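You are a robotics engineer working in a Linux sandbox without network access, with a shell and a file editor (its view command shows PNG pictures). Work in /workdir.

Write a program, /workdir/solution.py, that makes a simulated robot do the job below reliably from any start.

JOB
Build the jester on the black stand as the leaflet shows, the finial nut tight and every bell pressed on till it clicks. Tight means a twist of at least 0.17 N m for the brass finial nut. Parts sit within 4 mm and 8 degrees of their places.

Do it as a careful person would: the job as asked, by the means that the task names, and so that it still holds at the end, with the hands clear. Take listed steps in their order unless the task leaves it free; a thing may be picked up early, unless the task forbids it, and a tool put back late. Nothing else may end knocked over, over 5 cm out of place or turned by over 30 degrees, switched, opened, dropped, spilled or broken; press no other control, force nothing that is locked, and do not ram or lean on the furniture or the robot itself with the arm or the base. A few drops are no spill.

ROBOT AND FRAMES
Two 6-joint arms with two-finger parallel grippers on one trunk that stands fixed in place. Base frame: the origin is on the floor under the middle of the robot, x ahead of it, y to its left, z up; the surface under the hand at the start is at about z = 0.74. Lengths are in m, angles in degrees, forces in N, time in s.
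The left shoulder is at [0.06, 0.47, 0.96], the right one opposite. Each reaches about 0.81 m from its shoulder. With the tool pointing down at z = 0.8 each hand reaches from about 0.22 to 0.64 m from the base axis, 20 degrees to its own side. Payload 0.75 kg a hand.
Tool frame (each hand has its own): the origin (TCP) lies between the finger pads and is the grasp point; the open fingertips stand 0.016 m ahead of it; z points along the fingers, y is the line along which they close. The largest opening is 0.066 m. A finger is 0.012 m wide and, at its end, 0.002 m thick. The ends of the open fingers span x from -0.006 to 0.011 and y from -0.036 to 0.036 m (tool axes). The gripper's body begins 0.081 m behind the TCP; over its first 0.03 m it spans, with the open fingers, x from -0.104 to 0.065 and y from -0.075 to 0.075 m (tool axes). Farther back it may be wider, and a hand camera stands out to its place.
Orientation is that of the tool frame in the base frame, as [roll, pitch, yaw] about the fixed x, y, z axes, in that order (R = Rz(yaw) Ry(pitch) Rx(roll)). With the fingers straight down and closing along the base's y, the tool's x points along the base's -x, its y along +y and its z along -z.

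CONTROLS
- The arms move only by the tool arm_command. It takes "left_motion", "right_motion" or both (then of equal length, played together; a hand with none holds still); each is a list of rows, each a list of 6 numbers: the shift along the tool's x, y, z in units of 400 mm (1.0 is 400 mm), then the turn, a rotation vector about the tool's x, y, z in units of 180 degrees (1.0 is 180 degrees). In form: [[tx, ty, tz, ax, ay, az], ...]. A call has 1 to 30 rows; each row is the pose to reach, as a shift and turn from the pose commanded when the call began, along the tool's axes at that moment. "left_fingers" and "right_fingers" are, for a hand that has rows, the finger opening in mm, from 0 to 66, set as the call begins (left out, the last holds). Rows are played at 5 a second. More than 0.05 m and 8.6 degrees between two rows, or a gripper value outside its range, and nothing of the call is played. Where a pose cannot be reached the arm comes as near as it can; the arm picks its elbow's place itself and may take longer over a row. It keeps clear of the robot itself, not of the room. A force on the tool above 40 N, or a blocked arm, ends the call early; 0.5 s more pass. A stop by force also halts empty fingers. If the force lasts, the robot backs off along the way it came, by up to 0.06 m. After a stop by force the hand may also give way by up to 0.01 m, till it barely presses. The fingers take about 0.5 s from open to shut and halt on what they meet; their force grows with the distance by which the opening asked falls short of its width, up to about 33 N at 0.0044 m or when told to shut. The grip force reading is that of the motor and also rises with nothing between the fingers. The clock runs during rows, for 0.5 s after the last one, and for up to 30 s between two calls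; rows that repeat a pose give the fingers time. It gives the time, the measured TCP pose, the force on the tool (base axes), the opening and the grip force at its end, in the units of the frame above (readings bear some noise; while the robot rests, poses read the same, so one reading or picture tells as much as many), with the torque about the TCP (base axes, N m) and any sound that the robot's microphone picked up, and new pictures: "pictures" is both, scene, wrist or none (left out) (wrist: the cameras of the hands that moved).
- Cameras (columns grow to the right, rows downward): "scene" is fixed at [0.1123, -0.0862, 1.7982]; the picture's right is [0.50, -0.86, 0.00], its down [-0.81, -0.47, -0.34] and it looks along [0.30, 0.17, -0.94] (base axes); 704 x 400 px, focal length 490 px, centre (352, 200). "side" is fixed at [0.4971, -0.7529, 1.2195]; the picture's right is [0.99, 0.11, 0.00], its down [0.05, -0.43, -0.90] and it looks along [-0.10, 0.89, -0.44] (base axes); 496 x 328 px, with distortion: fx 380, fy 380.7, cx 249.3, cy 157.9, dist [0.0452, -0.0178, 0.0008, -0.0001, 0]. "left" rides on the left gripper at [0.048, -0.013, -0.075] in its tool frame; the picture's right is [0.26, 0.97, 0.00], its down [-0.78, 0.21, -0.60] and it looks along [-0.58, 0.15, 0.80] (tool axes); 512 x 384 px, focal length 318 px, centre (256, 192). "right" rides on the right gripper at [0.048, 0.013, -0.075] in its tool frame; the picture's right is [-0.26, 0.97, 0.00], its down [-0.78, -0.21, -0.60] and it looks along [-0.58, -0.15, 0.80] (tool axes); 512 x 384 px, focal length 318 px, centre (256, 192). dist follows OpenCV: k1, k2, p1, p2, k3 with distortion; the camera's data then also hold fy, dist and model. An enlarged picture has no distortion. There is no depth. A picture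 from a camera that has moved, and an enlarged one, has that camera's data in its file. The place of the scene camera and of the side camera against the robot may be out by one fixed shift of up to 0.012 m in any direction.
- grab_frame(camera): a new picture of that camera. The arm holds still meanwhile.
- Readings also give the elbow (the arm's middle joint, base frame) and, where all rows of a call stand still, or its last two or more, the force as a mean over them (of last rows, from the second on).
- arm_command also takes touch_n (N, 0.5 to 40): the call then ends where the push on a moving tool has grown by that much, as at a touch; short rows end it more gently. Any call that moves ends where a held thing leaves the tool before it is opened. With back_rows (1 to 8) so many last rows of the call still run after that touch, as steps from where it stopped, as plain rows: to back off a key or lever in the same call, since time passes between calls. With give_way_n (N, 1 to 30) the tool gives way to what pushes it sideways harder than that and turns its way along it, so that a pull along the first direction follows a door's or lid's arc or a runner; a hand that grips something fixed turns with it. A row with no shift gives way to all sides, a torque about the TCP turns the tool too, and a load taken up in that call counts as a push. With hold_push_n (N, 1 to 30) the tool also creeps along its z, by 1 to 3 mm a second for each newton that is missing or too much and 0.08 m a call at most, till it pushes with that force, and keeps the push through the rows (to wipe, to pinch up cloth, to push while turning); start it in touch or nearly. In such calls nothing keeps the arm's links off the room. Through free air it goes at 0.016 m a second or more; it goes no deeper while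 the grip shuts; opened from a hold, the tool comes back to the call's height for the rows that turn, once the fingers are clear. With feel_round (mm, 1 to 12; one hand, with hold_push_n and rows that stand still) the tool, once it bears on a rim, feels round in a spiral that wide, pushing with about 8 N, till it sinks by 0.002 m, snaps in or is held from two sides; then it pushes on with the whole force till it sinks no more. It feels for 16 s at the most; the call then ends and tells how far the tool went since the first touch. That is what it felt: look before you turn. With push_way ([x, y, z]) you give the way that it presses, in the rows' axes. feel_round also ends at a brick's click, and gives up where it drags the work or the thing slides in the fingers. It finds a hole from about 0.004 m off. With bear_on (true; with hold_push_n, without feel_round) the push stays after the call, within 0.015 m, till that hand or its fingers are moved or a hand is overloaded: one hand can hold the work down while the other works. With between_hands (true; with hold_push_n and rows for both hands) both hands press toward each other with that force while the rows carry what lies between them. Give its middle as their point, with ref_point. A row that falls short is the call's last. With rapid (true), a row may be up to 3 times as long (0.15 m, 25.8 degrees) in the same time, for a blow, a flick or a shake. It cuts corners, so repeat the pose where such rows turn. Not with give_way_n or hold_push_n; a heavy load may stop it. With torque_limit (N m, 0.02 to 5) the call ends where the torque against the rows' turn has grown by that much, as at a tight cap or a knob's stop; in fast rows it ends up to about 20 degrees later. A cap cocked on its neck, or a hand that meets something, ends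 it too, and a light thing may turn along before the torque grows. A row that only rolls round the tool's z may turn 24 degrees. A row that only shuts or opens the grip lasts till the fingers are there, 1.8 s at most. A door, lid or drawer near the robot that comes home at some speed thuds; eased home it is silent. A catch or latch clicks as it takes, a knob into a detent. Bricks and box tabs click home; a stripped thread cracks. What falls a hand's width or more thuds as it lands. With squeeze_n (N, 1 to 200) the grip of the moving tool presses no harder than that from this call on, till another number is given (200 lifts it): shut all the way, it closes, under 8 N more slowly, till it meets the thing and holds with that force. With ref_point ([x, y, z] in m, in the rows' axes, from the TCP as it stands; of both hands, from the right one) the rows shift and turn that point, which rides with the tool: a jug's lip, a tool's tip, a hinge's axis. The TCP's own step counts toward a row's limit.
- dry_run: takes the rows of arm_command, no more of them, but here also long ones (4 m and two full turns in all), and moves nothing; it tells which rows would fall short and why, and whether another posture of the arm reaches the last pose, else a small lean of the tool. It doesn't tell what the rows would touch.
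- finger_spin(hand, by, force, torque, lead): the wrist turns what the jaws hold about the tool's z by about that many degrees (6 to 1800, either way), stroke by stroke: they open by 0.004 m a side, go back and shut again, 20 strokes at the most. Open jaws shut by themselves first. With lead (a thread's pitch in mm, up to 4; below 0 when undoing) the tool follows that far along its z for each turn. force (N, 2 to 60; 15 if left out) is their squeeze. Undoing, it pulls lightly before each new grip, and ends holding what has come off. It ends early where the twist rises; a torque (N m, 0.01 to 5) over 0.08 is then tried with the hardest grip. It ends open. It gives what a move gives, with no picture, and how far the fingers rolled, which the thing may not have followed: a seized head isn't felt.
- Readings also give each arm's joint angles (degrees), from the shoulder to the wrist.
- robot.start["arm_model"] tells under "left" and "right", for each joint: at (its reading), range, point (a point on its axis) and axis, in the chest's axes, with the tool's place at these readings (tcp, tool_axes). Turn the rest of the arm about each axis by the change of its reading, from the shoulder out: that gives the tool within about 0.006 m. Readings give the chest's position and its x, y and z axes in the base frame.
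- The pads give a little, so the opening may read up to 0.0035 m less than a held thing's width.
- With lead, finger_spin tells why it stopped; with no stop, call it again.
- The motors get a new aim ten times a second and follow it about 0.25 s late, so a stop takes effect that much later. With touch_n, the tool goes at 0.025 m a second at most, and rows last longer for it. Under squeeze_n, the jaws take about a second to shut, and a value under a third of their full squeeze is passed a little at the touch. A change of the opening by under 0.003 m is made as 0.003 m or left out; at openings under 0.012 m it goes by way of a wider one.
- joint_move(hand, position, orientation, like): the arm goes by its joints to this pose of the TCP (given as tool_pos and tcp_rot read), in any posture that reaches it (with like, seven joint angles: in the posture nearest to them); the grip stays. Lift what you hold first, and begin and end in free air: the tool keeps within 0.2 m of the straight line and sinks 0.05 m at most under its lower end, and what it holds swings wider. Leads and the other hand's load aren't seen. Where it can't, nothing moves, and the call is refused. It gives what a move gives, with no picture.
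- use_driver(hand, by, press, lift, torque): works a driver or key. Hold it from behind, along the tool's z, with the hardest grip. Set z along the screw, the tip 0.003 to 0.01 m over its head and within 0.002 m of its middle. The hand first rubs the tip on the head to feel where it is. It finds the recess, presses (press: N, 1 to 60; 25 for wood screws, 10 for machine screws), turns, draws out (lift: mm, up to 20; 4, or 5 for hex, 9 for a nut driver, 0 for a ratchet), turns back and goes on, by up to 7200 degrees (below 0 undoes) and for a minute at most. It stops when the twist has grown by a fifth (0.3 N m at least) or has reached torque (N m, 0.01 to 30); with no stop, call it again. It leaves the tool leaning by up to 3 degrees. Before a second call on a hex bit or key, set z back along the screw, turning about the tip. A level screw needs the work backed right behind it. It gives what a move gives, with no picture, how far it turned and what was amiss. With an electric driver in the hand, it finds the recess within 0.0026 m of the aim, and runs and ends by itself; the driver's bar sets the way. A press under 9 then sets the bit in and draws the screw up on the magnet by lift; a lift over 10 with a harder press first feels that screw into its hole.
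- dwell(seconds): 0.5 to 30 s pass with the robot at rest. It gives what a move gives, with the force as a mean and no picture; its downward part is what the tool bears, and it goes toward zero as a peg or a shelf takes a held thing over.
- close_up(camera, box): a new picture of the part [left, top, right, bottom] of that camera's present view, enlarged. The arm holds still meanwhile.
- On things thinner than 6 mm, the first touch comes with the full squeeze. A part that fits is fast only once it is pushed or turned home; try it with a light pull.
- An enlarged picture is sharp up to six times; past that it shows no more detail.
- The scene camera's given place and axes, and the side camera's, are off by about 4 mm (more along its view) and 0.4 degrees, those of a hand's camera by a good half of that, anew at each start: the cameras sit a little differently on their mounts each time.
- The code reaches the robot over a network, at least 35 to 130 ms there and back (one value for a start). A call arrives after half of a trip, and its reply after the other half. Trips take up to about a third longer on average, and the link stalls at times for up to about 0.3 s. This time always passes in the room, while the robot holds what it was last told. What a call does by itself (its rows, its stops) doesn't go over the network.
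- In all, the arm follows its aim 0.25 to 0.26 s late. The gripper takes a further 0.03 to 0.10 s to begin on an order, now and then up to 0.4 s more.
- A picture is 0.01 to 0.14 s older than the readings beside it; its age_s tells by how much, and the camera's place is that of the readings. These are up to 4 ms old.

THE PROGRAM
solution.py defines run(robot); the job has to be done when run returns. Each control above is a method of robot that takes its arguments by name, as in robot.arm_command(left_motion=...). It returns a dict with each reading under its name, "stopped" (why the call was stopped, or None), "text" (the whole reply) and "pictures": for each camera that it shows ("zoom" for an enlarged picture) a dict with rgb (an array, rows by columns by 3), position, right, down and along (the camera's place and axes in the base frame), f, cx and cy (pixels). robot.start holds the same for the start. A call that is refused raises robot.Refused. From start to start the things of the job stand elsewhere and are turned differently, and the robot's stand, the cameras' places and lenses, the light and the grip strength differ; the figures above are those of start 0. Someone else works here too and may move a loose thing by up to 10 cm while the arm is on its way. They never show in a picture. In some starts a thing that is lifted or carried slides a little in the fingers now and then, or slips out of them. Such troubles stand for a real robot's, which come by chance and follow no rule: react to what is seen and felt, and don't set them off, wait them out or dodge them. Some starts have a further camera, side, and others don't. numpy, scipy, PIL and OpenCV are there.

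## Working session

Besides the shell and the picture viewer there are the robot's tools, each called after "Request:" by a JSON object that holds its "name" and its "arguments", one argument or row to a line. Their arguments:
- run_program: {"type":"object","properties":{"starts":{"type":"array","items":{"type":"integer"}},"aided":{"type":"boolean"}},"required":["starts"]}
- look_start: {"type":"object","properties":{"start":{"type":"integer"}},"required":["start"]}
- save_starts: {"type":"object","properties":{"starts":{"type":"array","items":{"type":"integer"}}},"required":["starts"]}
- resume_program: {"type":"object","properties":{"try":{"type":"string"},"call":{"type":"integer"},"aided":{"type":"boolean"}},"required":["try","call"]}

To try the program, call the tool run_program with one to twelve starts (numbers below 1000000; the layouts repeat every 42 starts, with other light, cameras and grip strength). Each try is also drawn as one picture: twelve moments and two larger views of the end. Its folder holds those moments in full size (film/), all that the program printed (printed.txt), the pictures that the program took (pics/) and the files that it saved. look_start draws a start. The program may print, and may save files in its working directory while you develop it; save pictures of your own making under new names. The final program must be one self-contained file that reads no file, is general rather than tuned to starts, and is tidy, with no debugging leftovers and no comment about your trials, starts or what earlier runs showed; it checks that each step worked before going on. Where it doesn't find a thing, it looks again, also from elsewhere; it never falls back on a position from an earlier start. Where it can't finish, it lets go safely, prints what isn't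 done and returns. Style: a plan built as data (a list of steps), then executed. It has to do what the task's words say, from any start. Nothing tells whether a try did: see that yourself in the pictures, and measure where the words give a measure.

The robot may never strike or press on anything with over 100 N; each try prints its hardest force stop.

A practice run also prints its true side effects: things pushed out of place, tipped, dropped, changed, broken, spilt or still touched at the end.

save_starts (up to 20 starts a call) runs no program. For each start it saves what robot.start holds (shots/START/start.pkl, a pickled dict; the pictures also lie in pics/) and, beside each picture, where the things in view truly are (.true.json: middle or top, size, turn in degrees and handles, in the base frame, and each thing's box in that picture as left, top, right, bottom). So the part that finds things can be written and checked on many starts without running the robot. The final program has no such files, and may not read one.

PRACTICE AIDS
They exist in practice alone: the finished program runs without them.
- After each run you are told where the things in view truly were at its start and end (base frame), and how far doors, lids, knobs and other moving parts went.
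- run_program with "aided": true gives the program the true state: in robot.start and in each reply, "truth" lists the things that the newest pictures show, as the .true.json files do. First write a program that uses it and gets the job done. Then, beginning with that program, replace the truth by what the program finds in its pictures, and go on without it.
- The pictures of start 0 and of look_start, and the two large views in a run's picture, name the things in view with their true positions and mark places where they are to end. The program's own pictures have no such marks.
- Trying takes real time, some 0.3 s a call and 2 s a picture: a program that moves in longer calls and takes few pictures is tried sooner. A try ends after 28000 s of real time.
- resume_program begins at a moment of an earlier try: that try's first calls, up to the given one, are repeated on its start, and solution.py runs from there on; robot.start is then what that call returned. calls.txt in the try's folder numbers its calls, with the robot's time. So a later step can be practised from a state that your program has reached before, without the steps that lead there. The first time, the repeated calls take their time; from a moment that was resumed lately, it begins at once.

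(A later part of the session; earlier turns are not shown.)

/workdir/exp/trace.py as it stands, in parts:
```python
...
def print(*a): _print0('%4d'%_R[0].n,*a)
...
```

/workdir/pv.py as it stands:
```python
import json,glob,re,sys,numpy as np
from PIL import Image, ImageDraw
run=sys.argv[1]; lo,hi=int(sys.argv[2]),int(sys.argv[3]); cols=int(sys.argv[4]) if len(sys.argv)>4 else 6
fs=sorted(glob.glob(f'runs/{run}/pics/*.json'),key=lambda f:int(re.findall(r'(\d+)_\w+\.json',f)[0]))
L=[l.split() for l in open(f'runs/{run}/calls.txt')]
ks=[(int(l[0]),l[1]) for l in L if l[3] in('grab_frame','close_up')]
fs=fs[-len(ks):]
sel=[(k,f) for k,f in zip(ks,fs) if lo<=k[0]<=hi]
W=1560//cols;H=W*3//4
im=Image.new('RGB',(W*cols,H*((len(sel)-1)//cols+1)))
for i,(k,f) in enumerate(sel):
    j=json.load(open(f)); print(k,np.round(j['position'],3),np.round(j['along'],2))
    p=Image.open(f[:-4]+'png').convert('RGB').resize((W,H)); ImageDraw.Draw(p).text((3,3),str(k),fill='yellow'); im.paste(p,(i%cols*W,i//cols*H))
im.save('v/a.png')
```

Request:
{"name": "run_program", "arguments": {
  "starts": [81686,69389,76742,42521,78326,19090,4934,10711,81856,58860,25602]
}}

```text
start 81686: the program ran to its end; ended at 3841 s after 2054 calls; force stops 0; side effects: none; picture: runs/060_start81686/film.png
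truly, at the start (base frame, m): black jester stand middle [0.528, 0.102, 0.827], turned 70.0 degrees; purple ruff middle [0.573, 0.296, 0.757], turned 117.0 degrees; yellow frill middle [0.467, 0.443, 0.755], turned -79.0 degrees; masked jester head middle [0.362, 0.345, 0.777], turned -160.0 degrees; harlequin crown middle [0.365, 0.227, 0.76], turned -81.0 degrees; red horn middle [0.657, -0.049, 0.755], turned 156.0 degrees; green horn middle [0.61, -0.312, 0.748], turned 165.0 degrees; red horn middle [0.704, -0.223, 0.747], turned 31.0 degrees; green horn middle [0.644, -0.136, 0.756], turned 67.0 degrees; brass finial nut middle [0.438, 0.295, 0.762], turned 132.0 degrees; silver bell middle [0.342, -0.034, 0.76], turned 44.0 degrees; gold bell middle [0.39, -0.025, 0.759], turned 171.0 degrees; silver bell middle [0.334, -0.123, 0.76], turned 110.0 degrees; gold bell middle [0.345, -0.228, 0.759], turned -134.0 degrees; silver bell middle [0.461, -0.184, 0.76], turned 25.0 degrees; gold bell middle [0.469, -0.242, 0.759], turned -10.0 degrees
truly, at the end (base frame, m): black jester stand middle [0.523, 0.104, 0.827], turned 69.0 degrees; purple ruff middle [0.523, 0.103, 0.795], turned 69.0 degrees; yellow frill middle [0.523, 0.104, 0.809], turned -22.0 degrees; masked jester head middle [0.523, 0.104, 0.844], turned -112.0 degrees; harlequin crown middle [0.523, 0.104, 0.883], turned -23.0 degrees; red horn middle [0.539, 0.141, 0.916], turned 67.0 degrees; green horn middle [0.561, 0.088, 0.916], turned -23.0 degrees; red horn middle [0.507, 0.066, 0.916], turned -113.0 degrees; green horn middle [0.485, 0.12, 0.916], turned 157.0 degrees; brass finial nut middle [0.523, 0.104, 0.907], turned 109.0 degrees; silver bell middle [0.5, 0.155, 0.802], turned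 159.0 degrees; gold bell middle [0.548, 0.162, 0.963], turned -155.0 degrees; silver bell middle [0.575, 0.126, 0.802], turned 97.0 degrees; gold bell middle [0.465, 0.128, 0.963], turned 82.0 degrees; silver bell middle [0.471, 0.08, 0.802], turned 114.0 degrees; gold bell middle [0.581, 0.079, 0.963], turned -50.0 degrees
Done: clear the space round the stand
Done: put the ruff on the post
Setback: the silver bell is not where it was
Setback: the silver bell does not click
Done: press the silver bells on the ruff
Done: put the frill on the post
Done: put the head on the post
Done: put the crown on the post
Done: set the nut on the thread
The nut is tight with 0.22 N m
Done: screw the nut tight
Done: see which way the face looks
Done: stand the horns in the crown
Setback: the gold bell does not click
Done: press the gold bells on the horns
Done: leave the rack where it stood

start 69389: the program ran to its end; ended at 3437 s after 1829 calls; force stops 0; side effects: none; picture: runs/060_start69389/film.png
truly, at the start (base frame, m): black jester stand middle [0.449, 0.114, 0.827], turned 138.0 degrees; purple ruff middle [0.51, 0.401, 0.757], turned -177.0 degrees; yellow frill middle [0.479, 0.547, 0.753], turned 69.0 degrees; masked jester head middle [0.342, 0.324, 0.777], turned 138.0 degrees; harlequin crown middle [0.298, 0.128, 0.76], turned 163.0 degrees; red horn middle [0.575, 0.046, 0.756], turned 64.0 degrees; green horn middle [0.646, -0.252, 0.747], turned 29.0 degrees; red horn middle [0.592, -0.106, 0.761], turned -102.0 degrees; green horn middle [0.578, -0.153, 0.756], turned -30.0 degrees; brass finial nut middle [0.292, 0.447, 0.762], turned -27.0 degrees; silver bell middle [0.394, -0.242, 0.76], turned 31.0 degrees; gold bell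 middle [0.291, -0.253, 0.759], turned -25.0 degrees; silver bell middle [0.359, -0.332, 0.75], turned -118.0 degrees; gold bell middle [0.489, -0.273, 0.751], turned 44.0 degrees; silver bell middle [0.349, -0.116, 0.76], turned 78.0 degrees; gold bell middle [0.302, -0.083, 0.759], turned 72.0 degrees
truly, at the end (base frame, m): black jester stand middle [0.449, 0.117, 0.827], turned 135.0 degrees; purple ruff middle [0.449, 0.117, 0.795], turned 44.0 degrees; yellow frill middle [0.449, 0.117, 0.809], turned -46.0 degrees; masked jester head middle [0.449, 0.117, 0.844], turned 133.0 degrees; harlequin crown middle [0.449, 0.117, 0.883], turned 133.0 degrees; red horn middle [0.422, 0.148, 0.916], turned 133.0 degrees; green horn middle [0.419, 0.09, 0.916], turned -137.0 degrees; red horn middle [0.477, 0.087, 0.916], turned -47.0 degrees; green horn middle [0.48, 0.145, 0.916], turned 43.0 degrees; brass finial nut middle [0.449, 0.117, 0.907], turned -94.0 degrees; silver bell middle [0.506, 0.116, 0.802], turned -104.0 degrees; gold bell middle [0.492, 0.071, 0.963], turned -123.0 degrees; silver bell middle [0.448, 0.06, 0.802], turned 89.0 degrees; gold bell middle [0.403, 0.075, 0.963], turned -123.0 degrees; silver bell middle [0.392, 0.118, 0.802], turned 60.0 degrees; gold bell middle [0.496, 0.16, 0.963], turned 89.0 degrees
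Done: clear the space round the stand
Done: put the ruff on the post
Done: press the silver bells on the ruff
Done: put the frill on the post
Done: put the head on the post
Done: put the crown on the post
Done: set the nut on the thread
The nut is tight with 0.24 N m
Done: screw the nut tight
Done: see which way the face looks
Done: stand the horns in the crown
Done: press the gold bells on the horns
Done: leave the rack where it stood

start 76742: the program ran to its end; ended at 3932 s after 2114 calls; force stops 0; side effects: none; picture: runs/060_start76742/film.png
truly, at the start (base frame, m): black jester stand middle [0.458, -0.025, 0.827], turned -71.0 degrees; purple ruff middle [0.58, 0.301, 0.757], turned 91.0 degrees; yellow frill middle [0.441, 0.396, 0.755], turned -170.0 degrees; masked jester head middle [0.339, 0.278, 0.777], turned 136.0 degrees; harlequin crown middle [0.38, 0.151, 0.76], turned -73.0 degrees; red horn middle [0.574, -0.15, 0.756], turned 166.0 degrees; green horn middle [0.515, -0.357, 0.771], turned 121.0 degrees; red horn middle [0.579, -0.258, 0.756], turned 171.0 degrees; green horn middle [0.61, -0.068, 0.753], turned 137.0 degrees; brass finial nut middle [0.312, 0.365, 0.762], turned -148.0 degrees; silver bell middle [0.329, 0.08, 0.76], turned -78.0 degrees; gold bell middle [0.424, -0.185, 0.759], turned -175.0 degrees; silver bell middle [0.377, -0.38, 0.76], turned 30.0 degrees; gold bell middle [0.282, -0.202, 0.759], turned -30.0 degrees; silver bell middle [0.406, -0.31, 0.76], turned 69.0 degrees; gold bell middle [0.386, -0.152, 0.759], turned 108.0 degrees
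truly, at the end (base frame, m): black jester stand middle [0.463, -0.037, 0.827], turned -89.0 degrees; purple ruff middle [0.463, -0.037, 0.795], turned 91.0 degrees; yellow frill middle [0.462, -0.037, 0.809], turned 180.0 degrees; masked jester head middle [0.463, -0.037, 0.844], turned 179.0 degrees; harlequin crown middle [0.463, -0.037, 0.883], turned -1.0 degrees; red horn middle [0.422, -0.036, 0.916], turned 179.0 degrees; green horn middle [0.463, 0.004, 0.916], turned 89.0 degrees; red horn middle [0.503, -0.038, 0.916], turned -1.0 degrees; green horn middle [0.461, -0.078, 0.917], turned -91.0 degrees; brass finial nut middle [0.463, -0.037, 0.907], turned -108.0 degrees; silver bell middle [0.422, 0.003, 0.802], turned -120.0 degrees; gold bell middle [0.46, -0.1, 0.963], turned 156.0 degrees; silver bell middle [0.423, -0.078, 0.802], turned -89.0 degrees; gold bell middle [0.526, -0.038, 0.963], turned -107.0 degrees; silver bell middle [0.503, 0.004, 0.802], turned 179.0 degrees; gold bell middle [0.399, -0.036, 0.963], turned 127.0 degrees
Done: clear the space round the stand
Done: put the ruff on the post
Setback: the silver bell does not click
Setback: the silver bell is not where it was
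Done: press the silver bells on the ruff
Done: put the frill on the post
Done: put the head on the post
Done: put the crown on the post
Done: set the nut on the thread
The nut is tight with 0.22 N m
Done: screw the nut tight
Done: see which way the face looks
Done: stand the horns in the crown
Done: press the gold bells on the horns
Done: leave the rack where it stood

start 42521: the program ran to its end; ended at 3953 s after 2137 calls; force stops 0; side effects: none; picture: runs/060_start42521/film.png
truly, at the start (base frame, m): black jester stand middle [0.513, 0.042, 0.827], turned -45.0 degrees; purple ruff middle [0.559, 0.257, 0.757], turned -45.0 degrees; yellow frill middle [0.481, 0.376, 0.755], turned -80.0 degrees; masked jester head middle [0.357, 0.269, 0.777], turned -57.0 degrees; harlequin crown middle [0.373, 0.385, 0.76], turned -150.0 degrees; red horn middle [0.59, -0.083, 0.756], turned -133.0 degrees; green horn middle [0.562, -0.382, 0.748], turned -161.0 degrees; red horn middle [0.666, -0.234, 0.753], turned 138.0 degrees; green horn middle [0.619, -0.273, 0.771], turned -167.0 degrees; brass finial nut middle [0.439, 0.274, 0.762], turned -155.0 degrees; silver bell middle [0.347, -0.063, 0.76], turned 145.0 degrees; gold bell middle [0.341, -0.01, 0.759], turned 65.0 degrees; silver bell middle [0.479, -0.418, 0.749], turned 16.0 degrees; gold bell middle [0.414, -0.095, 0.759], turned -49.0 degrees; silver bell middle [0.429, -0.236, 0.76], turned -94.0 degrees; gold bell middle [0.368, -0.124, 0.759], turned -65.0 degrees
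truly, at the end (base frame, m): black jester stand middle [0.497, 0.039, 0.827], turned -53.0 degrees; purple ruff middle [0.497, 0.039, 0.795], turned -144.0 degrees; yellow frill middle [0.497, 0.039, 0.809], turned -54.0 degrees; masked jester head middle [0.497, 0.039, 0.844], turned -146.0 degrees; harlequin crown middle [0.497, 0.039, 0.883], turned -56.0 degrees; red horn middle [0.531, 0.062, 0.917], turned 34.0 degrees; green horn middle [0.52, 0.005, 0.917], turned -56.0 degrees; red horn middle [0.463, 0.016, 0.917], turned -146.0 degrees; green horn middle [0.474, 0.073, 0.917], turned 124.0 degrees; brass finial nut middle [0.497, 0.039, 0.907], turned -124.0 degrees; silver bell middle [0.506, 0.095, 0.802], turned -174.0 degrees; gold bell middle [0.461, 0.091, 0.963], turned 154.0 degrees; silver bell middle [0.553, 0.03, 0.802], turned 36.0 degrees; gold bell middle [0.445, 0.003, 0.963], turned -41.0 degrees; silver bell middle [0.488, -0.017, 0.802], turned -172.0 degrees; gold bell middle [0.549, 0.075, 0.963], turned -54.0 degrees
Done: clear the space round the stand
Done: put the ruff on the post
Setback: the silver bell is not where it was
Setback: the silver bell cannot be seated as it is held
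Setback: the silver bell does not click
Done: press the silver bells on the ruff
Done: put the frill on the post
Done: put the head on the post
Done: put the crown on the post
Done: set the nut on the thread
The nut is tight with 0.27 N m
Done: screw the nut tight
Done: see which way the face looks
Done: stand the horns in the crown
Done: press the gold bells on the horns
Done: leave the rack where it stood

start 78326: the program ran to its end; ended at 3402 s after 1831 calls; force stops 0; side effects: none; picture: runs/060_start78326/film.png
truly, at the start (base frame, m): black jester stand middle [0.528, 0.102, 0.827], turned 70.0 degrees; purple ruff middle [0.573, 0.296, 0.757], turned 117.0 degrees; yellow frill middle [0.467, 0.443, 0.755], turned -79.0 degrees; masked jester head middle [0.362, 0.345, 0.777], turned -160.0 degrees; harlequin crown middle [0.365, 0.227, 0.76], turned -81.0 degrees; red horn middle [0.657, -0.049, 0.755], turned 156.0 degrees; green horn middle [0.61, -0.311, 0.748], turned 165.0 degrees; red horn middle [0.704, -0.223, 0.747], turned 31.0 degrees; green horn middle [0.644, -0.136, 0.756], turned 67.0 degrees; brass finial nut middle [0.438, 0.295, 0.762], turned 132.0 degrees; silver bell middle [0.342, -0.034, 0.76], turned 44.0 degrees; gold bell middle [0.39, -0.025, 0.759], turned 171.0 degrees; silver bell middle [0.334, -0.123, 0.76], turned 110.0 degrees; gold bell middle [0.346, -0.228, 0.759], turned -134.0 degrees; silver bell middle [0.461, -0.184, 0.76], turned 25.0 degrees; gold bell middle [0.469, -0.242, 0.759], turned -10.0 degrees
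truly, at the end (base frame, m): black jester stand middle [0.519, 0.101, 0.827], turned 64.0 degrees; purple ruff middle [0.519, 0.1, 0.795], turned 64.0 degrees; yellow frill middle [0.519, 0.101, 0.809], turned -27.0 degrees; masked jester head middle [0.52, 0.101, 0.844], turned -118.0 degrees; harlequin crown middle [0.52, 0.101, 0.883], turned -28.0 degrees; red horn middle [0.539, 0.137, 0.916], turned 62.0 degrees; green horn middle [0.556, 0.081, 0.917], turned -28.0 degrees; red horn middle [0.5, 0.065, 0.916], turned -118.0 degrees; green horn middle [0.484, 0.12, 0.917], turned 152.0 degrees; brass finial nut middle [0.519, 0.101, 0.907], turned 119.0 degrees; silver bell middle [0.501, 0.154, 0.802], turned 95.0 degrees; gold bell middle [0.464, 0.131, 0.963], turned 104.0 degrees; silver bell middle [0.573, 0.119, 0.802], turned 93.0 degrees; gold bell middle [0.575, 0.07, 0.963], turned 120.0 degrees; silver bell middle [0.465, 0.082, 0.802], turned 110.0 degrees; gold bell middle [0.49, 0.045, 0.963], turned 47.0 degrees
Done: clear the space round the stand
Done: put the ruff on the post
Done: press the silver bells on the ruff
Done: put the frill on the post
Done: put the head on the post
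Done: put the crown on the post
Done: set the nut on the thread
The nut is tight with 0.25 N m
Done: screw the nut tight
Done: see which way the face looks
Setback: the left arm was stopped: stopped in row 6 (left hand): the held thing left the tool; the commanded pose is now the measured one
Done: stand the horns in the crown
Done: press the gold bells on the horns
Done: leave the rack where it stood

start 19090: the program ran to its end; ended at 1130 s after 567 calls; force stops 0; side effects: none; picture: runs/060_start19090/film.png
truly, at the start (base frame, m): black jester stand middle [0.48, 0.071, 0.827], turned 89.0 degrees; purple ruff middle [0.552, 0.337, 0.757], turned -43.0 degrees; yellow frill middle [0.472, 0.454, 0.755], turned -78.0 degrees; masked jester head middle [0.368, 0.514, 0.777], turned 6.0 degrees; harlequin crown middle [0.396, 0.297, 0.76], turned 169.0 degrees; red horn middle [0.691, -0.138, 0.748], turned 73.0 degrees; green horn middle [0.638, 0.032, 0.756], turned 79.0 degrees; red horn middle [0.646, -0.065, 0.756], turned 150.0 degrees; green horn middle [0.661, -0.218, 0.756], turned -23.0 degrees; brass finial nut middle [0.349, 0.446, 0.762], turned -168.0 degrees; silver bell middle [0.378, -0.257, 0.76], turned -73.0 degrees; gold bell middle [0.377, 0.138, 0.759], turned -68.0 degrees; silver bell middle [0.351, -0.009, 0.76], turned -162.0 degrees; gold bell middle [0.463, -0.258, 0.759], turned 175.0 degrees; silver bell middle [0.526, -0.267, 0.76], turned 78.0 degrees; gold bell middle [0.456, -0.195, 0.759], turned 144.0 degrees
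truly, at the end (base frame, m): black jester stand middle [0.48, 0.071, 0.827], turned 89.0 degrees; purple ruff middle [0.48, 0.071, 0.795], turned 0.0 degrees; yellow frill middle [0.472, 0.454, 0.755], turned -78.0 degrees; masked jester head middle [0.368, 0.514, 0.777], turned 6.0 degrees; harlequin crown middle [0.396, 0.297, 0.76], turned 169.0 degrees; red horn middle [0.691, -0.138, 0.748], turned 73.0 degrees; green horn middle [0.638, 0.032, 0.756], turned 79.0 degrees; red horn middle [0.646, -0.065, 0.756], turned 150.0 degrees; green horn middle [0.661, -0.218, 0.756], turned -23.0 degrees; brass finial nut middle [0.349, 0.446, 0.762], turned -168.0 degrees; silver bell middle [0.52, 0.031, 0.802], turned -151.0 degrees; gold bell middle [0.377, 0.138, 0.759], turned -68.0 degrees; silver bell middle [0.44, 0.031, 0.802], turned -120.0 degrees; gold bell middle [0.463, -0.258, 0.759], turned 175.0 degrees; silver bell middle [0.521, 0.111, 0.802], turned 77.0 degrees; gold bell middle [0.456, -0.195, 0.759], turned 144.0 degrees
Done: clear the space round the stand
Done: put the ruff on the post
Setback: the silver bell is not where it was
Setback: neither hand can get hold of the silver bell
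Setback: neither hand can get hold of the silver bell
Setback: neither hand can get hold of the silver bell
Setback: neither hand can get hold of the silver bell
Setback: neither hand can get hold of the silver bell
Setback: neither hand can get hold of the silver bell
Setback: neither hand can get hold of the silver bell
Setback: neither hand can get hold of the silver bell
Setback: neither hand can get hold of the silver bell
Setback: neither hand can get hold of the silver bell
Setback: neither hand can get hold of the silver bell
Not done: press the silver bells on the ruff
Not done: put the frill on the post
Not done: put the head on the post
Not done: put the crown on the post
Not done: set the nut on the thread
Not done: screw the nut tight
Not done: see which way the face looks
Not done: stand the horns in the crown
Not done: press the gold bells on the horns
Not done: leave the rack where it stood

start 4934: the program ran to its end; ended at 2959 s after 1636 calls; force stops 0; side effects: none; picture: runs/060_start4934/film.png
truly, at the start (base frame, m): black jester stand middle [0.434, 0.098, 0.827], turned -172.0 degrees; purple ruff middle [0.51, 0.311, 0.757], turned -42.0 degrees; yellow frill middle [0.468, 0.497, 0.755], turned -46.0 degrees; masked jester head middle [0.383, 0.311, 0.777], turned -176.0 degrees; harlequin crown middle [0.378, 0.224, 0.76], turned -67.0 degrees; red horn middle [0.577, 0.155, 0.756], turned -50.0 degrees; green horn middle [0.615, -0.239, 0.756], turned -34.0 degrees; red horn middle [0.622, -0.003, 0.751], turned 116.0 degrees; green horn middle [0.578, -0.304, 0.752], turned -175.0 degrees; brass finial nut middle [0.305, 0.44, 0.762], turned 86.0 degrees; silver bell middle [0.333, -0.286, 0.76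], turned 33.0 degrees; gold bell middle [0.31, -0.06, 0.759], turned -141.0 degrees; silver bell middle [0.433, -0.103, 0.76], turned 15.0 degrees; gold bell middle [0.322, -0.022, 0.759], turned -7.0 degrees; silver bell middle [0.435, -0.048, 0.76], turned -32.0 degrees; gold bell middle [0.325, 0.017, 0.759], turned 30.0 degrees
truly, at the end (base frame, m): black jester stand middle [0.433, 0.1, 0.827], turned -174.0 degrees; purple ruff middle [0.433, 0.1, 0.795], turned -84.0 degrees; yellow frill middle [0.433, 0.1, 0.809], turned -174.0 degrees; masked jester head middle [0.433, 0.1, 0.844], turned 95.0 degrees; harlequin crown middle [0.433, 0.1, 0.883], turned -87.0 degrees; red horn middle [0.435, 0.059, 0.916], turned -87.0 degrees; green horn middle [0.392, 0.098, 0.916], turned -177.0 degrees; red horn middle [0.431, 0.141, 0.916], turned 93.0 degrees; green horn middle [0.474, 0.102, 0.916], turned 3.0 degrees; brass finial nut middle [0.433, 0.1, 0.907], turned 53.0 degrees; silver bell middle [0.477, 0.064, 0.802], turned -39.0 degrees; gold bell middle [0.496, 0.103, 0.963], turned -145.0 degrees; silver bell middle [0.469, 0.144, 0.802], turned 38.0 degrees; gold bell middle [0.429, 0.163, 0.963], turned 45.0 degrees; silver bell middle [0.389, 0.136, 0.802], turned -99.0 degrees; gold bell middle [0.369, 0.096, 0.963], turned 2.0 degrees
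Done: clear the space round the stand
Done: put the ruff on the post
Done: press the silver bells on the ruff
Done: put the frill on the post
Done: put the head on the post
Done: put the crown on the post
Done: set the nut on the thread
The nut is tight with 0.24 N m
Done: screw the nut tight
Done: see which way the face looks
Done: stand the horns in the crown
Done: press the gold bells on the horns
Done: leave the rack where it stood

start 10711: the program ran to its end; ended at 3449 s after 1840 calls; force stops 0; side effects: none; picture: runs/060_start10711/film.png
truly, at the start (base frame, m): black jester stand middle [0.499, -0.028, 0.827], turned -167.0 degrees; purple ruff middle [0.548, 0.216, 0.757], turned 84.0 degrees; yellow frill middle [0.437, 0.401, 0.754], turned 81.0 degrees; masked jester head middle [0.323, 0.238, 0.777], turned 26.0 degrees; harlequin crown middle [0.38, 0.125, 0.76], turned -70.0 degrees; red horn middle [0.502, -0.1, 0.766], turned 149.0 degrees; green horn middle [0.631, -0.18, 0.761], turned 168.0 degrees; red horn middle [0.632, -0.136, 0.754], turned 102.0 degrees; green horn middle [0.663, -0.386, 0.747], turned 32.0 degrees; brass finial nut middle [0.312, 0.16, 0.762], turned -29.0 degrees; silver bell middle [0.335, 0.025, 0.76], turned 13.0 degrees; gold bell middle [0.399, -0.138, 0.759], turned -133.0 degrees; silver bell middle [0.326, -0.335, 0.76], turned -171.0 degrees; gold bell middle [0.321, -0.226, 0.759], turned 180.0 degrees; silver bell middle [0.446, -0.235, 0.76], turned -3.0 degrees; gold bell middle [0.468, -0.435, 0.748], turned -83.0 degrees
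truly, at the end (base frame, m): black jester stand middle [0.493, -0.028, 0.827], turned -168.0 degrees; purple ruff middle [0.493, -0.028, 0.795], turned 102.0 degrees; yellow frill middle [0.493, -0.028, 0.809], turned -78.0 degrees; masked jester head middle [0.493, -0.028, 0.844], turned -79.0 degrees; harlequin crown middle [0.493, -0.029, 0.883], turned -80.0 degrees; red horn middle [0.486, 0.012, 0.916], turned 100.0 degrees; green horn middle [0.453, -0.036, 0.917], turned -170.0 degrees; red horn middle [0.5, -0.069, 0.917], turned -80.0 degrees; green horn middle [0.534, -0.022, 0.917], turned 10.0 degrees; brass finial nut middle [0.493, -0.028, 0.907], turned -66.0 degrees; silver bell middle [0.445, 0.003, 0.802], turned -2.0 degrees; gold bell middle [0.431, -0.04, 0.963], turned -106.0 degrees; silver bell middle [0.462, -0.076, 0.802], turned 161.0 degrees; gold bell middle [0.556, -0.018, 0.963], turned -24.0 degrees; silver bell middle [0.541, -0.059, 0.802], turned 73.0 degrees; gold bell middle [0.482, 0.034, 0.963], turned -20.0 degrees
Done: clear the space round the stand
Done: put the ruff on the post
Setback: the silver bell has moved
Setback: the silver bell is not where it was
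Done: press the silver bells on the ruff
Done: put the frill on the post
Done: put the head on the post
Done: put the crown on the post
Done: set the nut on the thread
The nut is tight with 0.24 N m
Done: screw the nut tight
Done: see which way the face looks
Done: stand the horns in the crown
Done: press the gold bells on the horns
Done: leave the rack where it stood

start 81856: the program ran to its end; ended at 3136 s after 1793 calls; force stops 0; side effects: none; picture: runs/060_start81856/film.png
truly, at the start (base frame, m): black jester stand middle [0.459, 0.12, 0.827], turned -47.0 degrees; purple ruff middle [0.55, 0.355, 0.757], turned 65.0 degrees; yellow frill middle [0.474, 0.501, 0.755], turned 166.0 degrees; masked jester head middle [0.381, 0.4, 0.777], turned -5.0 degrees; harlequin crown middle [0.316, 0.27, 0.76], turned 86.0 degrees; red horn middle [0.608, -0.042, 0.751], turned -24.0 degrees; green horn middle [0.513, -0.287, 0.756], turned 80.0 degrees; red horn middle [0.652, 0.132, 0.747], turned 46.0 degrees; green horn middle [0.588, -0.263, 0.752], turned 87.0 degrees; brass finial nut middle [0.335, 0.465, 0.762], turned -77.0 degrees; silver bell middle [0.4, -0.333, 0.749], turned 162.0 degrees; gold bell middle [0.315, -0.1, 0.759], turned 0.0 degrees; silver bell middle [0.303, 0.11, 0.76], turned -77.0 degrees; gold bell middle [0.33, -0.203, 0.759], turned -24.0 degrees; silver bell middle [0.367, -0.154, 0.76], turned 57.0 degrees; gold bell middle [0.412, -0.242, 0.759], turned -127.0 degrees
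truly, at the end (base frame, m): black jester stand middle [0.456, 0.12, 0.827], turned -49.0 degrees; purple ruff middle [0.456, 0.121, 0.795], turned -49.0 degrees; yellow frill middle [0.456, 0.12, 0.809], turned 40.0 degrees; masked jester head middle [0.456, 0.12, 0.844], turned -51.0 degrees; harlequin crown middle [0.456, 0.12, 0.883], turned 38.0 degrees; red horn middle [0.431, 0.153, 0.917], turned 128.0 degrees; green horn middle [0.488, 0.146, 0.917], turned 38.0 degrees; red horn middle [0.481, 0.088, 0.917], turned -52.0 degrees; green horn middle [0.424, 0.095, 0.917], turned -142.0 degrees; brass finial nut middle [0.456, 0.12, 0.907], turned -134.0 degrees; silver bell middle [0.513, 0.116, 0.802], turned 71.0 degrees; gold bell middle [0.417, 0.17, 0.963], turned 98.0 degrees; silver bell middle [0.452, 0.064, 0.802], turned 26.0 degrees; gold bell middle [0.506, 0.159, 0.963], turned -20.0 degrees; silver bell middle [0.46, 0.177, 0.802], turned 113.0 degrees; gold bell middle [0.406, 0.081, 0.963], turned -83.0 degrees
Done: clear the space round the stand
Done: put the ruff on the post
Done: press the silver bells on the ruff
Done: put the frill on the post
Done: put the head on the post
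Done: put the crown on the post
Done: set the nut on the thread
The nut is tight with 0.29 N m
Done: screw the nut tight
Done: see which way the face looks
Done: stand the horns in the crown
Done: press the gold bells on the horns
Done: leave the rack where it stood

start 58860: the program ran to its end; ended at 3584 s after 1973 calls; force stops 0; side effects: none; picture: runs/060_start58860/film.png
truly, at the start (base frame, m): black jester stand middle [0.446, -0.002, 0.827], turned 49.0 degrees; purple ruff middle [0.509, 0.229, 0.757], turned -46.0 degrees; yellow frill middle [0.486, 0.403, 0.755], turned 15.0 degrees; masked jester head middle [0.362, 0.241, 0.777], turned -46.0 degrees; harlequin crown middle [0.371, 0.151, 0.76], turned -71.0 degrees; red horn middle [0.613, 0.013, 0.751], turned -1.0 degrees; green horn middle [0.585, -0.345, 0.756], turned -58.0 degrees; red horn middle [0.513, -0.386, 0.756], turned -142.0 degrees; green horn middle [0.579, -0.228, 0.756], turned -39.0 degrees; brass finial nut middle [0.307, 0.355, 0.762], turned -125.0 degrees; silver bell middle [0.354, -0.216, 0.76], turned -30.0 degrees; gold bell middle [0.301, -0.041, 0.759], turned -165.0 degrees; silver bell middle [0.356, -0.304, 0.76], turned -20.0 degrees; gold bell middle [0.411, -0.2, 0.759], turned -68.0 degrees; silver bell middle [0.319, -0.083, 0.76], turned -145.0 degrees; gold bell middle [0.285, -0.369, 0.759], turned -25.0 degrees
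truly, at the end (base frame, m): black jester stand middle [0.437, -0.021, 0.827], turned 31.0 degrees; purple ruff middle [0.437, -0.021, 0.795], turned -149.0 degrees; yellow frill middle [0.438, -0.021, 0.809], turned 30.0 degrees; masked jester head middle [0.437, -0.021, 0.844], turned -153.0 degrees; harlequin crown middle [0.437, -0.021, 0.883], turned -151.0 degrees; red horn middle [0.402, -0.041, 0.916], turned -151.0 degrees; green horn middle [0.417, 0.015, 0.916], turned 119.0 degrees; red horn middle [0.473, -0.001, 0.916], turned 29.0 degrees; green horn middle [0.458, -0.056, 0.917], turned -61.0 degrees; brass finial nut middle [0.437, -0.021, 0.907], turned -68.0 degrees; silver bell middle [0.493, -0.035, 0.802], turned -105.0 degrees; gold bell middle [0.382, -0.052, 0.963], turned -105.0 degrees; silver bell middle [0.423, -0.077, 0.802], turned -28.0 degrees; gold bell middle [0.47, -0.075, 0.963], turned -75.0 degrees; silver bell middle [0.451, 0.034, 0.802], turned -107.0 degrees; gold bell middle [0.493, 0.01, 0.963], turned -91.0 degrees
Done: clear the space round the stand
Done: put the ruff on the post
Done: press the silver bells on the ruff
Done: put the frill on the post
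Done: put the head on the post
Setback: the left arm was stopped: stopped in row 8 (left hand): the held thing left the tool; the commanded pose is now the measured one
Done: put the crown on the post
Done: set the nut on the thread
The nut is tight with 0.19 N m
Done: screw the nut tight
Done: see which way the face looks
Setback: the left arm was stopped: stopped in row 6 (left hand): the held thing left the tool; the commanded pose is now the measured one
Done: stand the horns in the crown
Done: press the gold bells on the horns
Done: leave the rack where it stood

start 25602: the program ran to its end; ended at 3412 s after 1871 calls; force stops 0; side effects: none; picture: runs/060_start25602/film.png
truly, at the start (base frame, m): black jester stand middle [0.438, 0.096, 0.827], turned -98.0 degrees; purple ruff middle [0.547, 0.281, 0.757], turned 75.0 degrees; yellow frill middle [0.468, 0.494, 0.755], turned 33.0 degrees; masked jester head middle [0.334, 0.334, 0.777], turned 176.0 degrees; harlequin crown middle [0.381, 0.242, 0.76], turned -72.0 degrees; red horn middle [0.572, -0.059, 0.756], turned 147.0 degrees; green horn middle [0.595, -0.228, 0.756], turned -40.0 degrees; red horn middle [0.528, -0.121, 0.796], turned -2.0 degrees; green horn middle [0.653, 0.086, 0.747], turned 49.0 degrees; brass finial nut middle [0.313, 0.492, 0.762], turned -93.0 degrees; silver bell middle [0.329, -0.1, 0.76], turned -106.0 degrees; gold bell middle [0.313, 0.039, 0.759], turned -101.0 degrees; silver bell middle [0.404, -0.263, 0.76], turned -158.0 degrees; gold bell middle [0.29, -0.117, 0.759], turned -62.0 degrees; silver bell middle [0.329, -0.171, 0.76], turned 47.0 degrees; gold bell middle [0.353, -0.018, 0.759], turned -100.0 degrees
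truly, at the end (base frame, m): black jester stand middle [0.429, 0.102, 0.827], turned -106.0 degrees; purple ruff middle [0.429, 0.102, 0.795], turned 75.0 degrees; yellow frill middle [0.429, 0.102, 0.809], turned 74.0 degrees; masked jester head middle [0.429, 0.102, 0.844], turned 162.0 degrees; harlequin crown middle [0.429, 0.103, 0.883], turned -108.0 degrees; red horn middle [0.39, 0.114, 0.917], turned 163.0 degrees; green horn middle [0.416, 0.064, 0.916], turned -108.0 degrees; red horn middle [0.468, 0.09, 0.916], turned -18.0 degrees; green horn middle [0.442, 0.141, 0.916], turned 72.0 degrees; brass finial nut middle [0.429, 0.102, 0.907], turned -147.0 degrees; silver bell middle [0.401, 0.152, 0.802], turned 180.0 degrees; gold bell middle [0.449, 0.163, 0.963], turned -62.0 degrees; silver bell middle [0.38, 0.074, 0.802], turned -44.0 degrees; gold bell middle [0.489, 0.083, 0.963], turned -74.0 degrees; silver bell middle [0.479, 0.131, 0.802], turned 30.0 degrees; gold bell middle [0.369, 0.121, 0.963], turned -156.0 degrees
Done: clear the space round the stand
Done: put the ruff on the post
Done: press the silver bells on the ruff
Done: put the frill on the post
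Done: put the head on the post
Done: put the crown on the post
Done: set the nut on the thread
The nut is tight with 0.26 N m
Done: screw the nut tight
Done: see which way the face looks
Done: stand the horns in the crown
Done: press the gold bells on the horns
Done: leave the rack where it stood
```

```bash
cd /workdir && cmp solution.py old/solution_060.py; python3 - <<'E'
L=[l.split() for l in open('/workdir/runs/060_start19090/calls.txt')]
m={'arm_command':'a','joint_move':'j','grab_frame':'G','close_up':'Z'}
s=''.join(m.get(l[3],'?') for l in L)
for i in range(200,len(L),100): print(i+1,L[i][1],s[i:i+100])
E
python3 pv.py 060_start19090 310 400 6
```

```text
201 397.7 ZaajGZaaaZaaaaZajaaaaaaajGZajGZajajGZajGZaajGZaaaaZaaaaZajaZZajGZaaaaaaZZZaaZaaaaajajGZajGZajaaajGZa
301 590.4 jGZaajGZaaaaaaZaaaaZajaZZajGZaaZZZaaZaaaaajaaajGZajGZajGZajGZajGZajGZajajajajGajaajGajGajGaajGZajGZa
401 796.6 ajGZaajGZajGZajGZajajajGZajGZajajajGZajGZajajajGZajGZajajajGZajGZajajajGZajGZajajajGZajGZajajajGZajG
501 973.3 ZaajGZaajGZaajGZaajGZajajaajGZaajGZajajajGZajGZajajaajGZaajGZajajaj
(315, '611.2') [0.3   0.039 0.858] [ 0.55 -0.57 -0.61]
(320, '619.5') [0.303 0.034 0.866] [ 0.54 -0.57 -0.62]
(324, '627.6') [0.375 0.036 0.902] [ 0.75 -0.1  -0.66]
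(325, '628.2') [0.375 0.036 0.902] [ 0.75 -0.1  -0.66]
(328, '635.0') [ 0.459 -0.161  0.872] [ 0.1   0.98 -0.16]
(329, '635.1') [ 0.459 -0.161  0.872] [ 0.1   0.98 -0.16]
(332, '641.0') [0.375 0.035 0.885] [ 0.74 -0.1  -0.67]
(333, '641.6') [0.375 0.035 0.885] [ 0.74 -0.1  -0.67]
(334, '641.8') [ 0.459 -0.161  0.872] [ 0.1   0.98 -0.16]
(337, '645.4') [0.371 0.034 0.876] [ 0.77 -0.08 -0.63]
(348, '671.3') [0.675 0.154 0.906] [ 0.13 -0.43 -0.89]
(349, '671.5') [0.675 0.154 0.906] [ 0.13 -0.43 -0.89]
(352, '677.1') [0.59  0.045 0.897] [ 0.75  0.19 -0.64]
(353, '677.2') [0.59  0.045 0.897] [ 0.75  0.19 -0.64]
(356, '688.1') [0.68  0.155 0.917] [ 0.13 -0.43 -0.89]
(357, '688.2') [0.68  0.155 0.917] [ 0.13 -0.43 -0.89]
(360, '693.2') [0.596 0.046 0.91 ] [ 0.75  0.19 -0.63]
(361, '693.3') [0.596 0.046 0.91 ] [ 0.75  0.19 -0.63]
(364, '703.7') [0.679 0.158 0.917] [ 0.13 -0.43 -0.89]
(365, '703.8') [0.679 0.158 0.917] [ 0.13 -0.43 -0.89]
(368, '708.8') [0.595 0.048 0.909] [ 0.74  0.19 -0.64]
(369, '708.9') [0.595 0.048 0.909] [ 0.74  0.19 -0.64]
(378, '731.9') [ 0.453 -0.181  1.072] [ 0.69  0.32 -0.65]
(384, '746.5') [0.64  0.274 0.989] [-0.46 -0.4  -0.8 ]
(387, '754.1') [0.468 0.106 1.081] [ 0.61 -0.17 -0.77]
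(390, '760.4') [0.55  0.234 1.077] [ 0.43 -0.48 -0.76]
(394, '776.6') [0.681 0.16  0.916] [ 0.14 -0.43 -0.89]
(395, '776.7') [0.681 0.16  0.916] [ 0.14 -0.43 -0.89]
(398, '781.7') [0.594 0.05  0.904] [ 0.75  0.2  -0.64]
(399, '781.8') [0.594 0.05  0.904] [ 0.75  0.2  -0.64]
```

View /workdir/v/a.png

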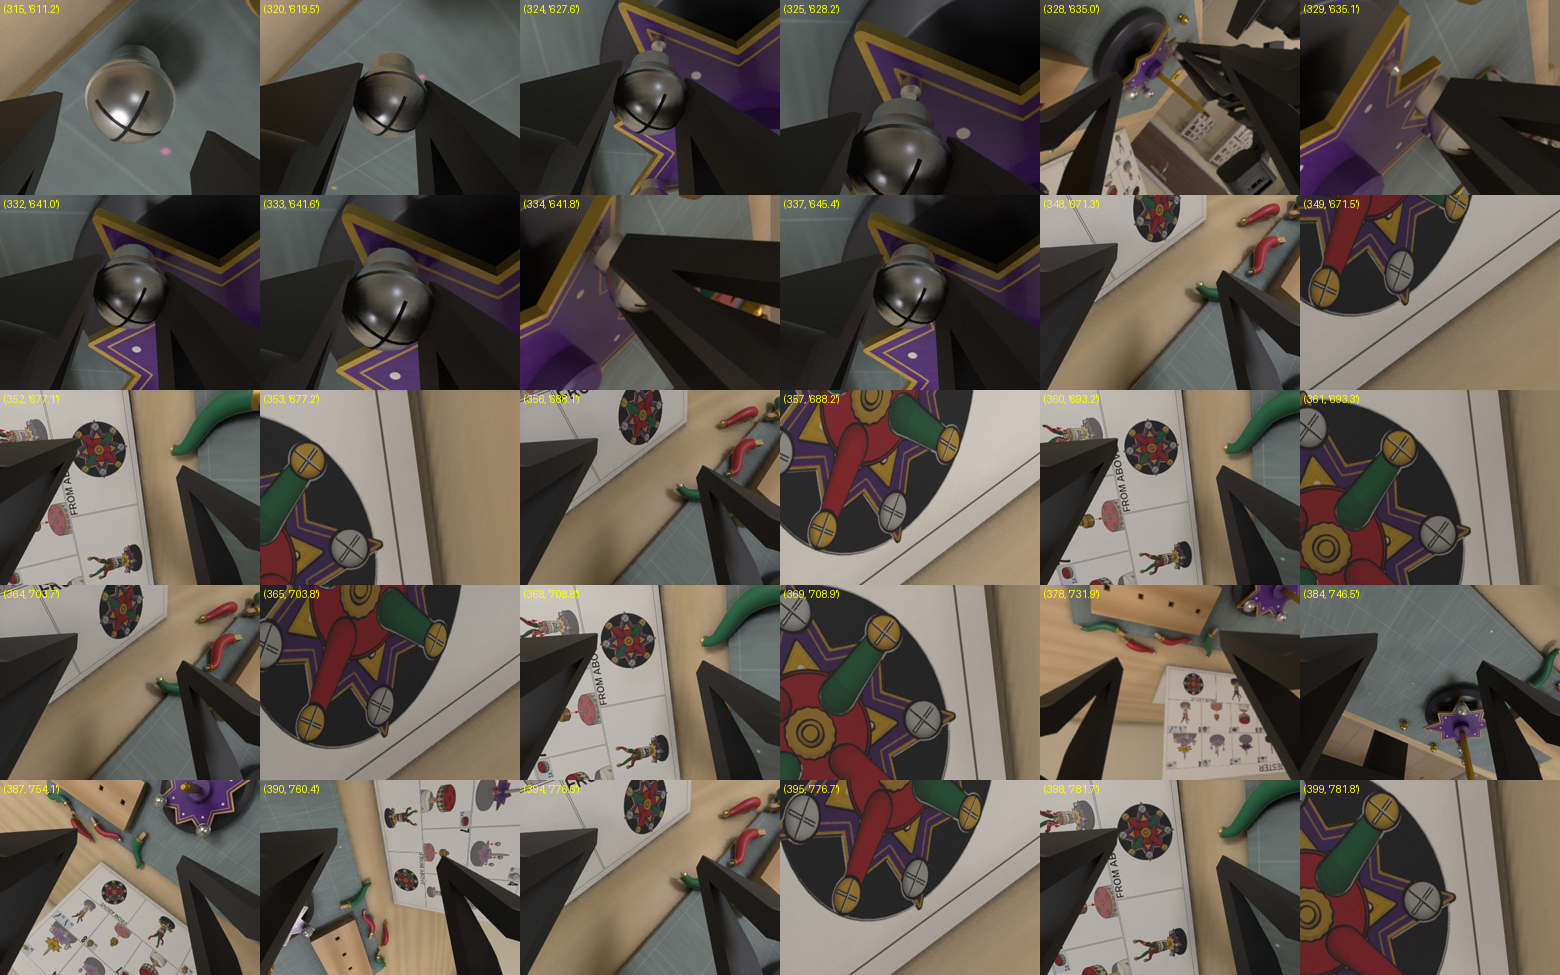

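View /workdir/runs/060_start19090/film.png

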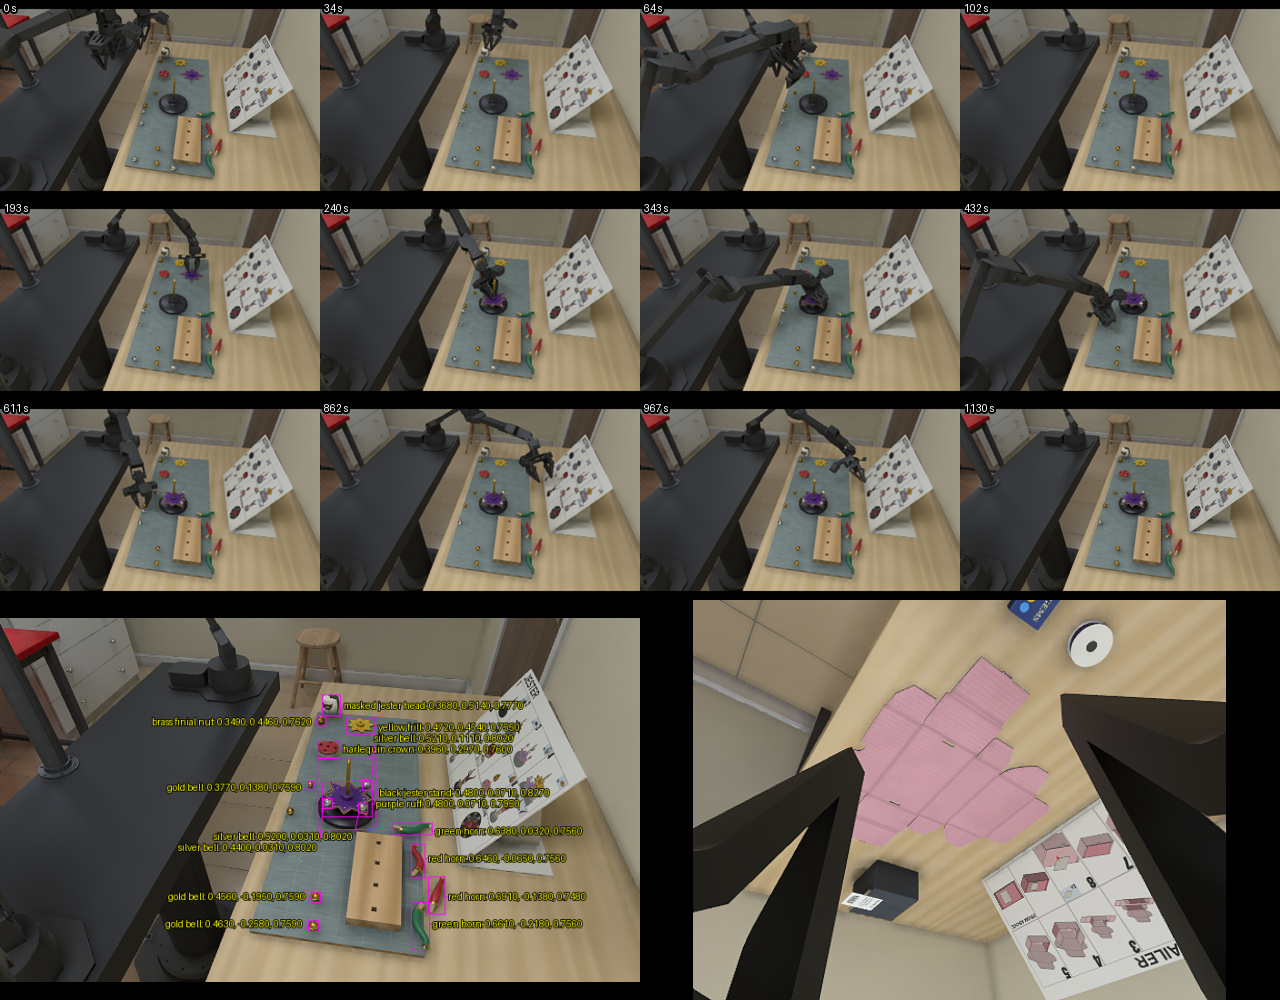

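```bash
cd /workdir && cmp solution.py old/solution_060.py && echo same && python3 -m py_compile solution.py && wc -l solution.py && grep -nE "open\(|imwrite|pickle|truth|\.save\(|np\.load|imread" solution.py | head; grep -nE "print\(" solution.py | head -20
```

```text
same
2861 solution.py
2628:                return print('The nut is tight with %.2f N m' % twists[-1])
2842:            print('Setback:', setback)
2858:            print('Done:', to_do.pop(0).words)
2861:        print('Not done:', step.words)
```

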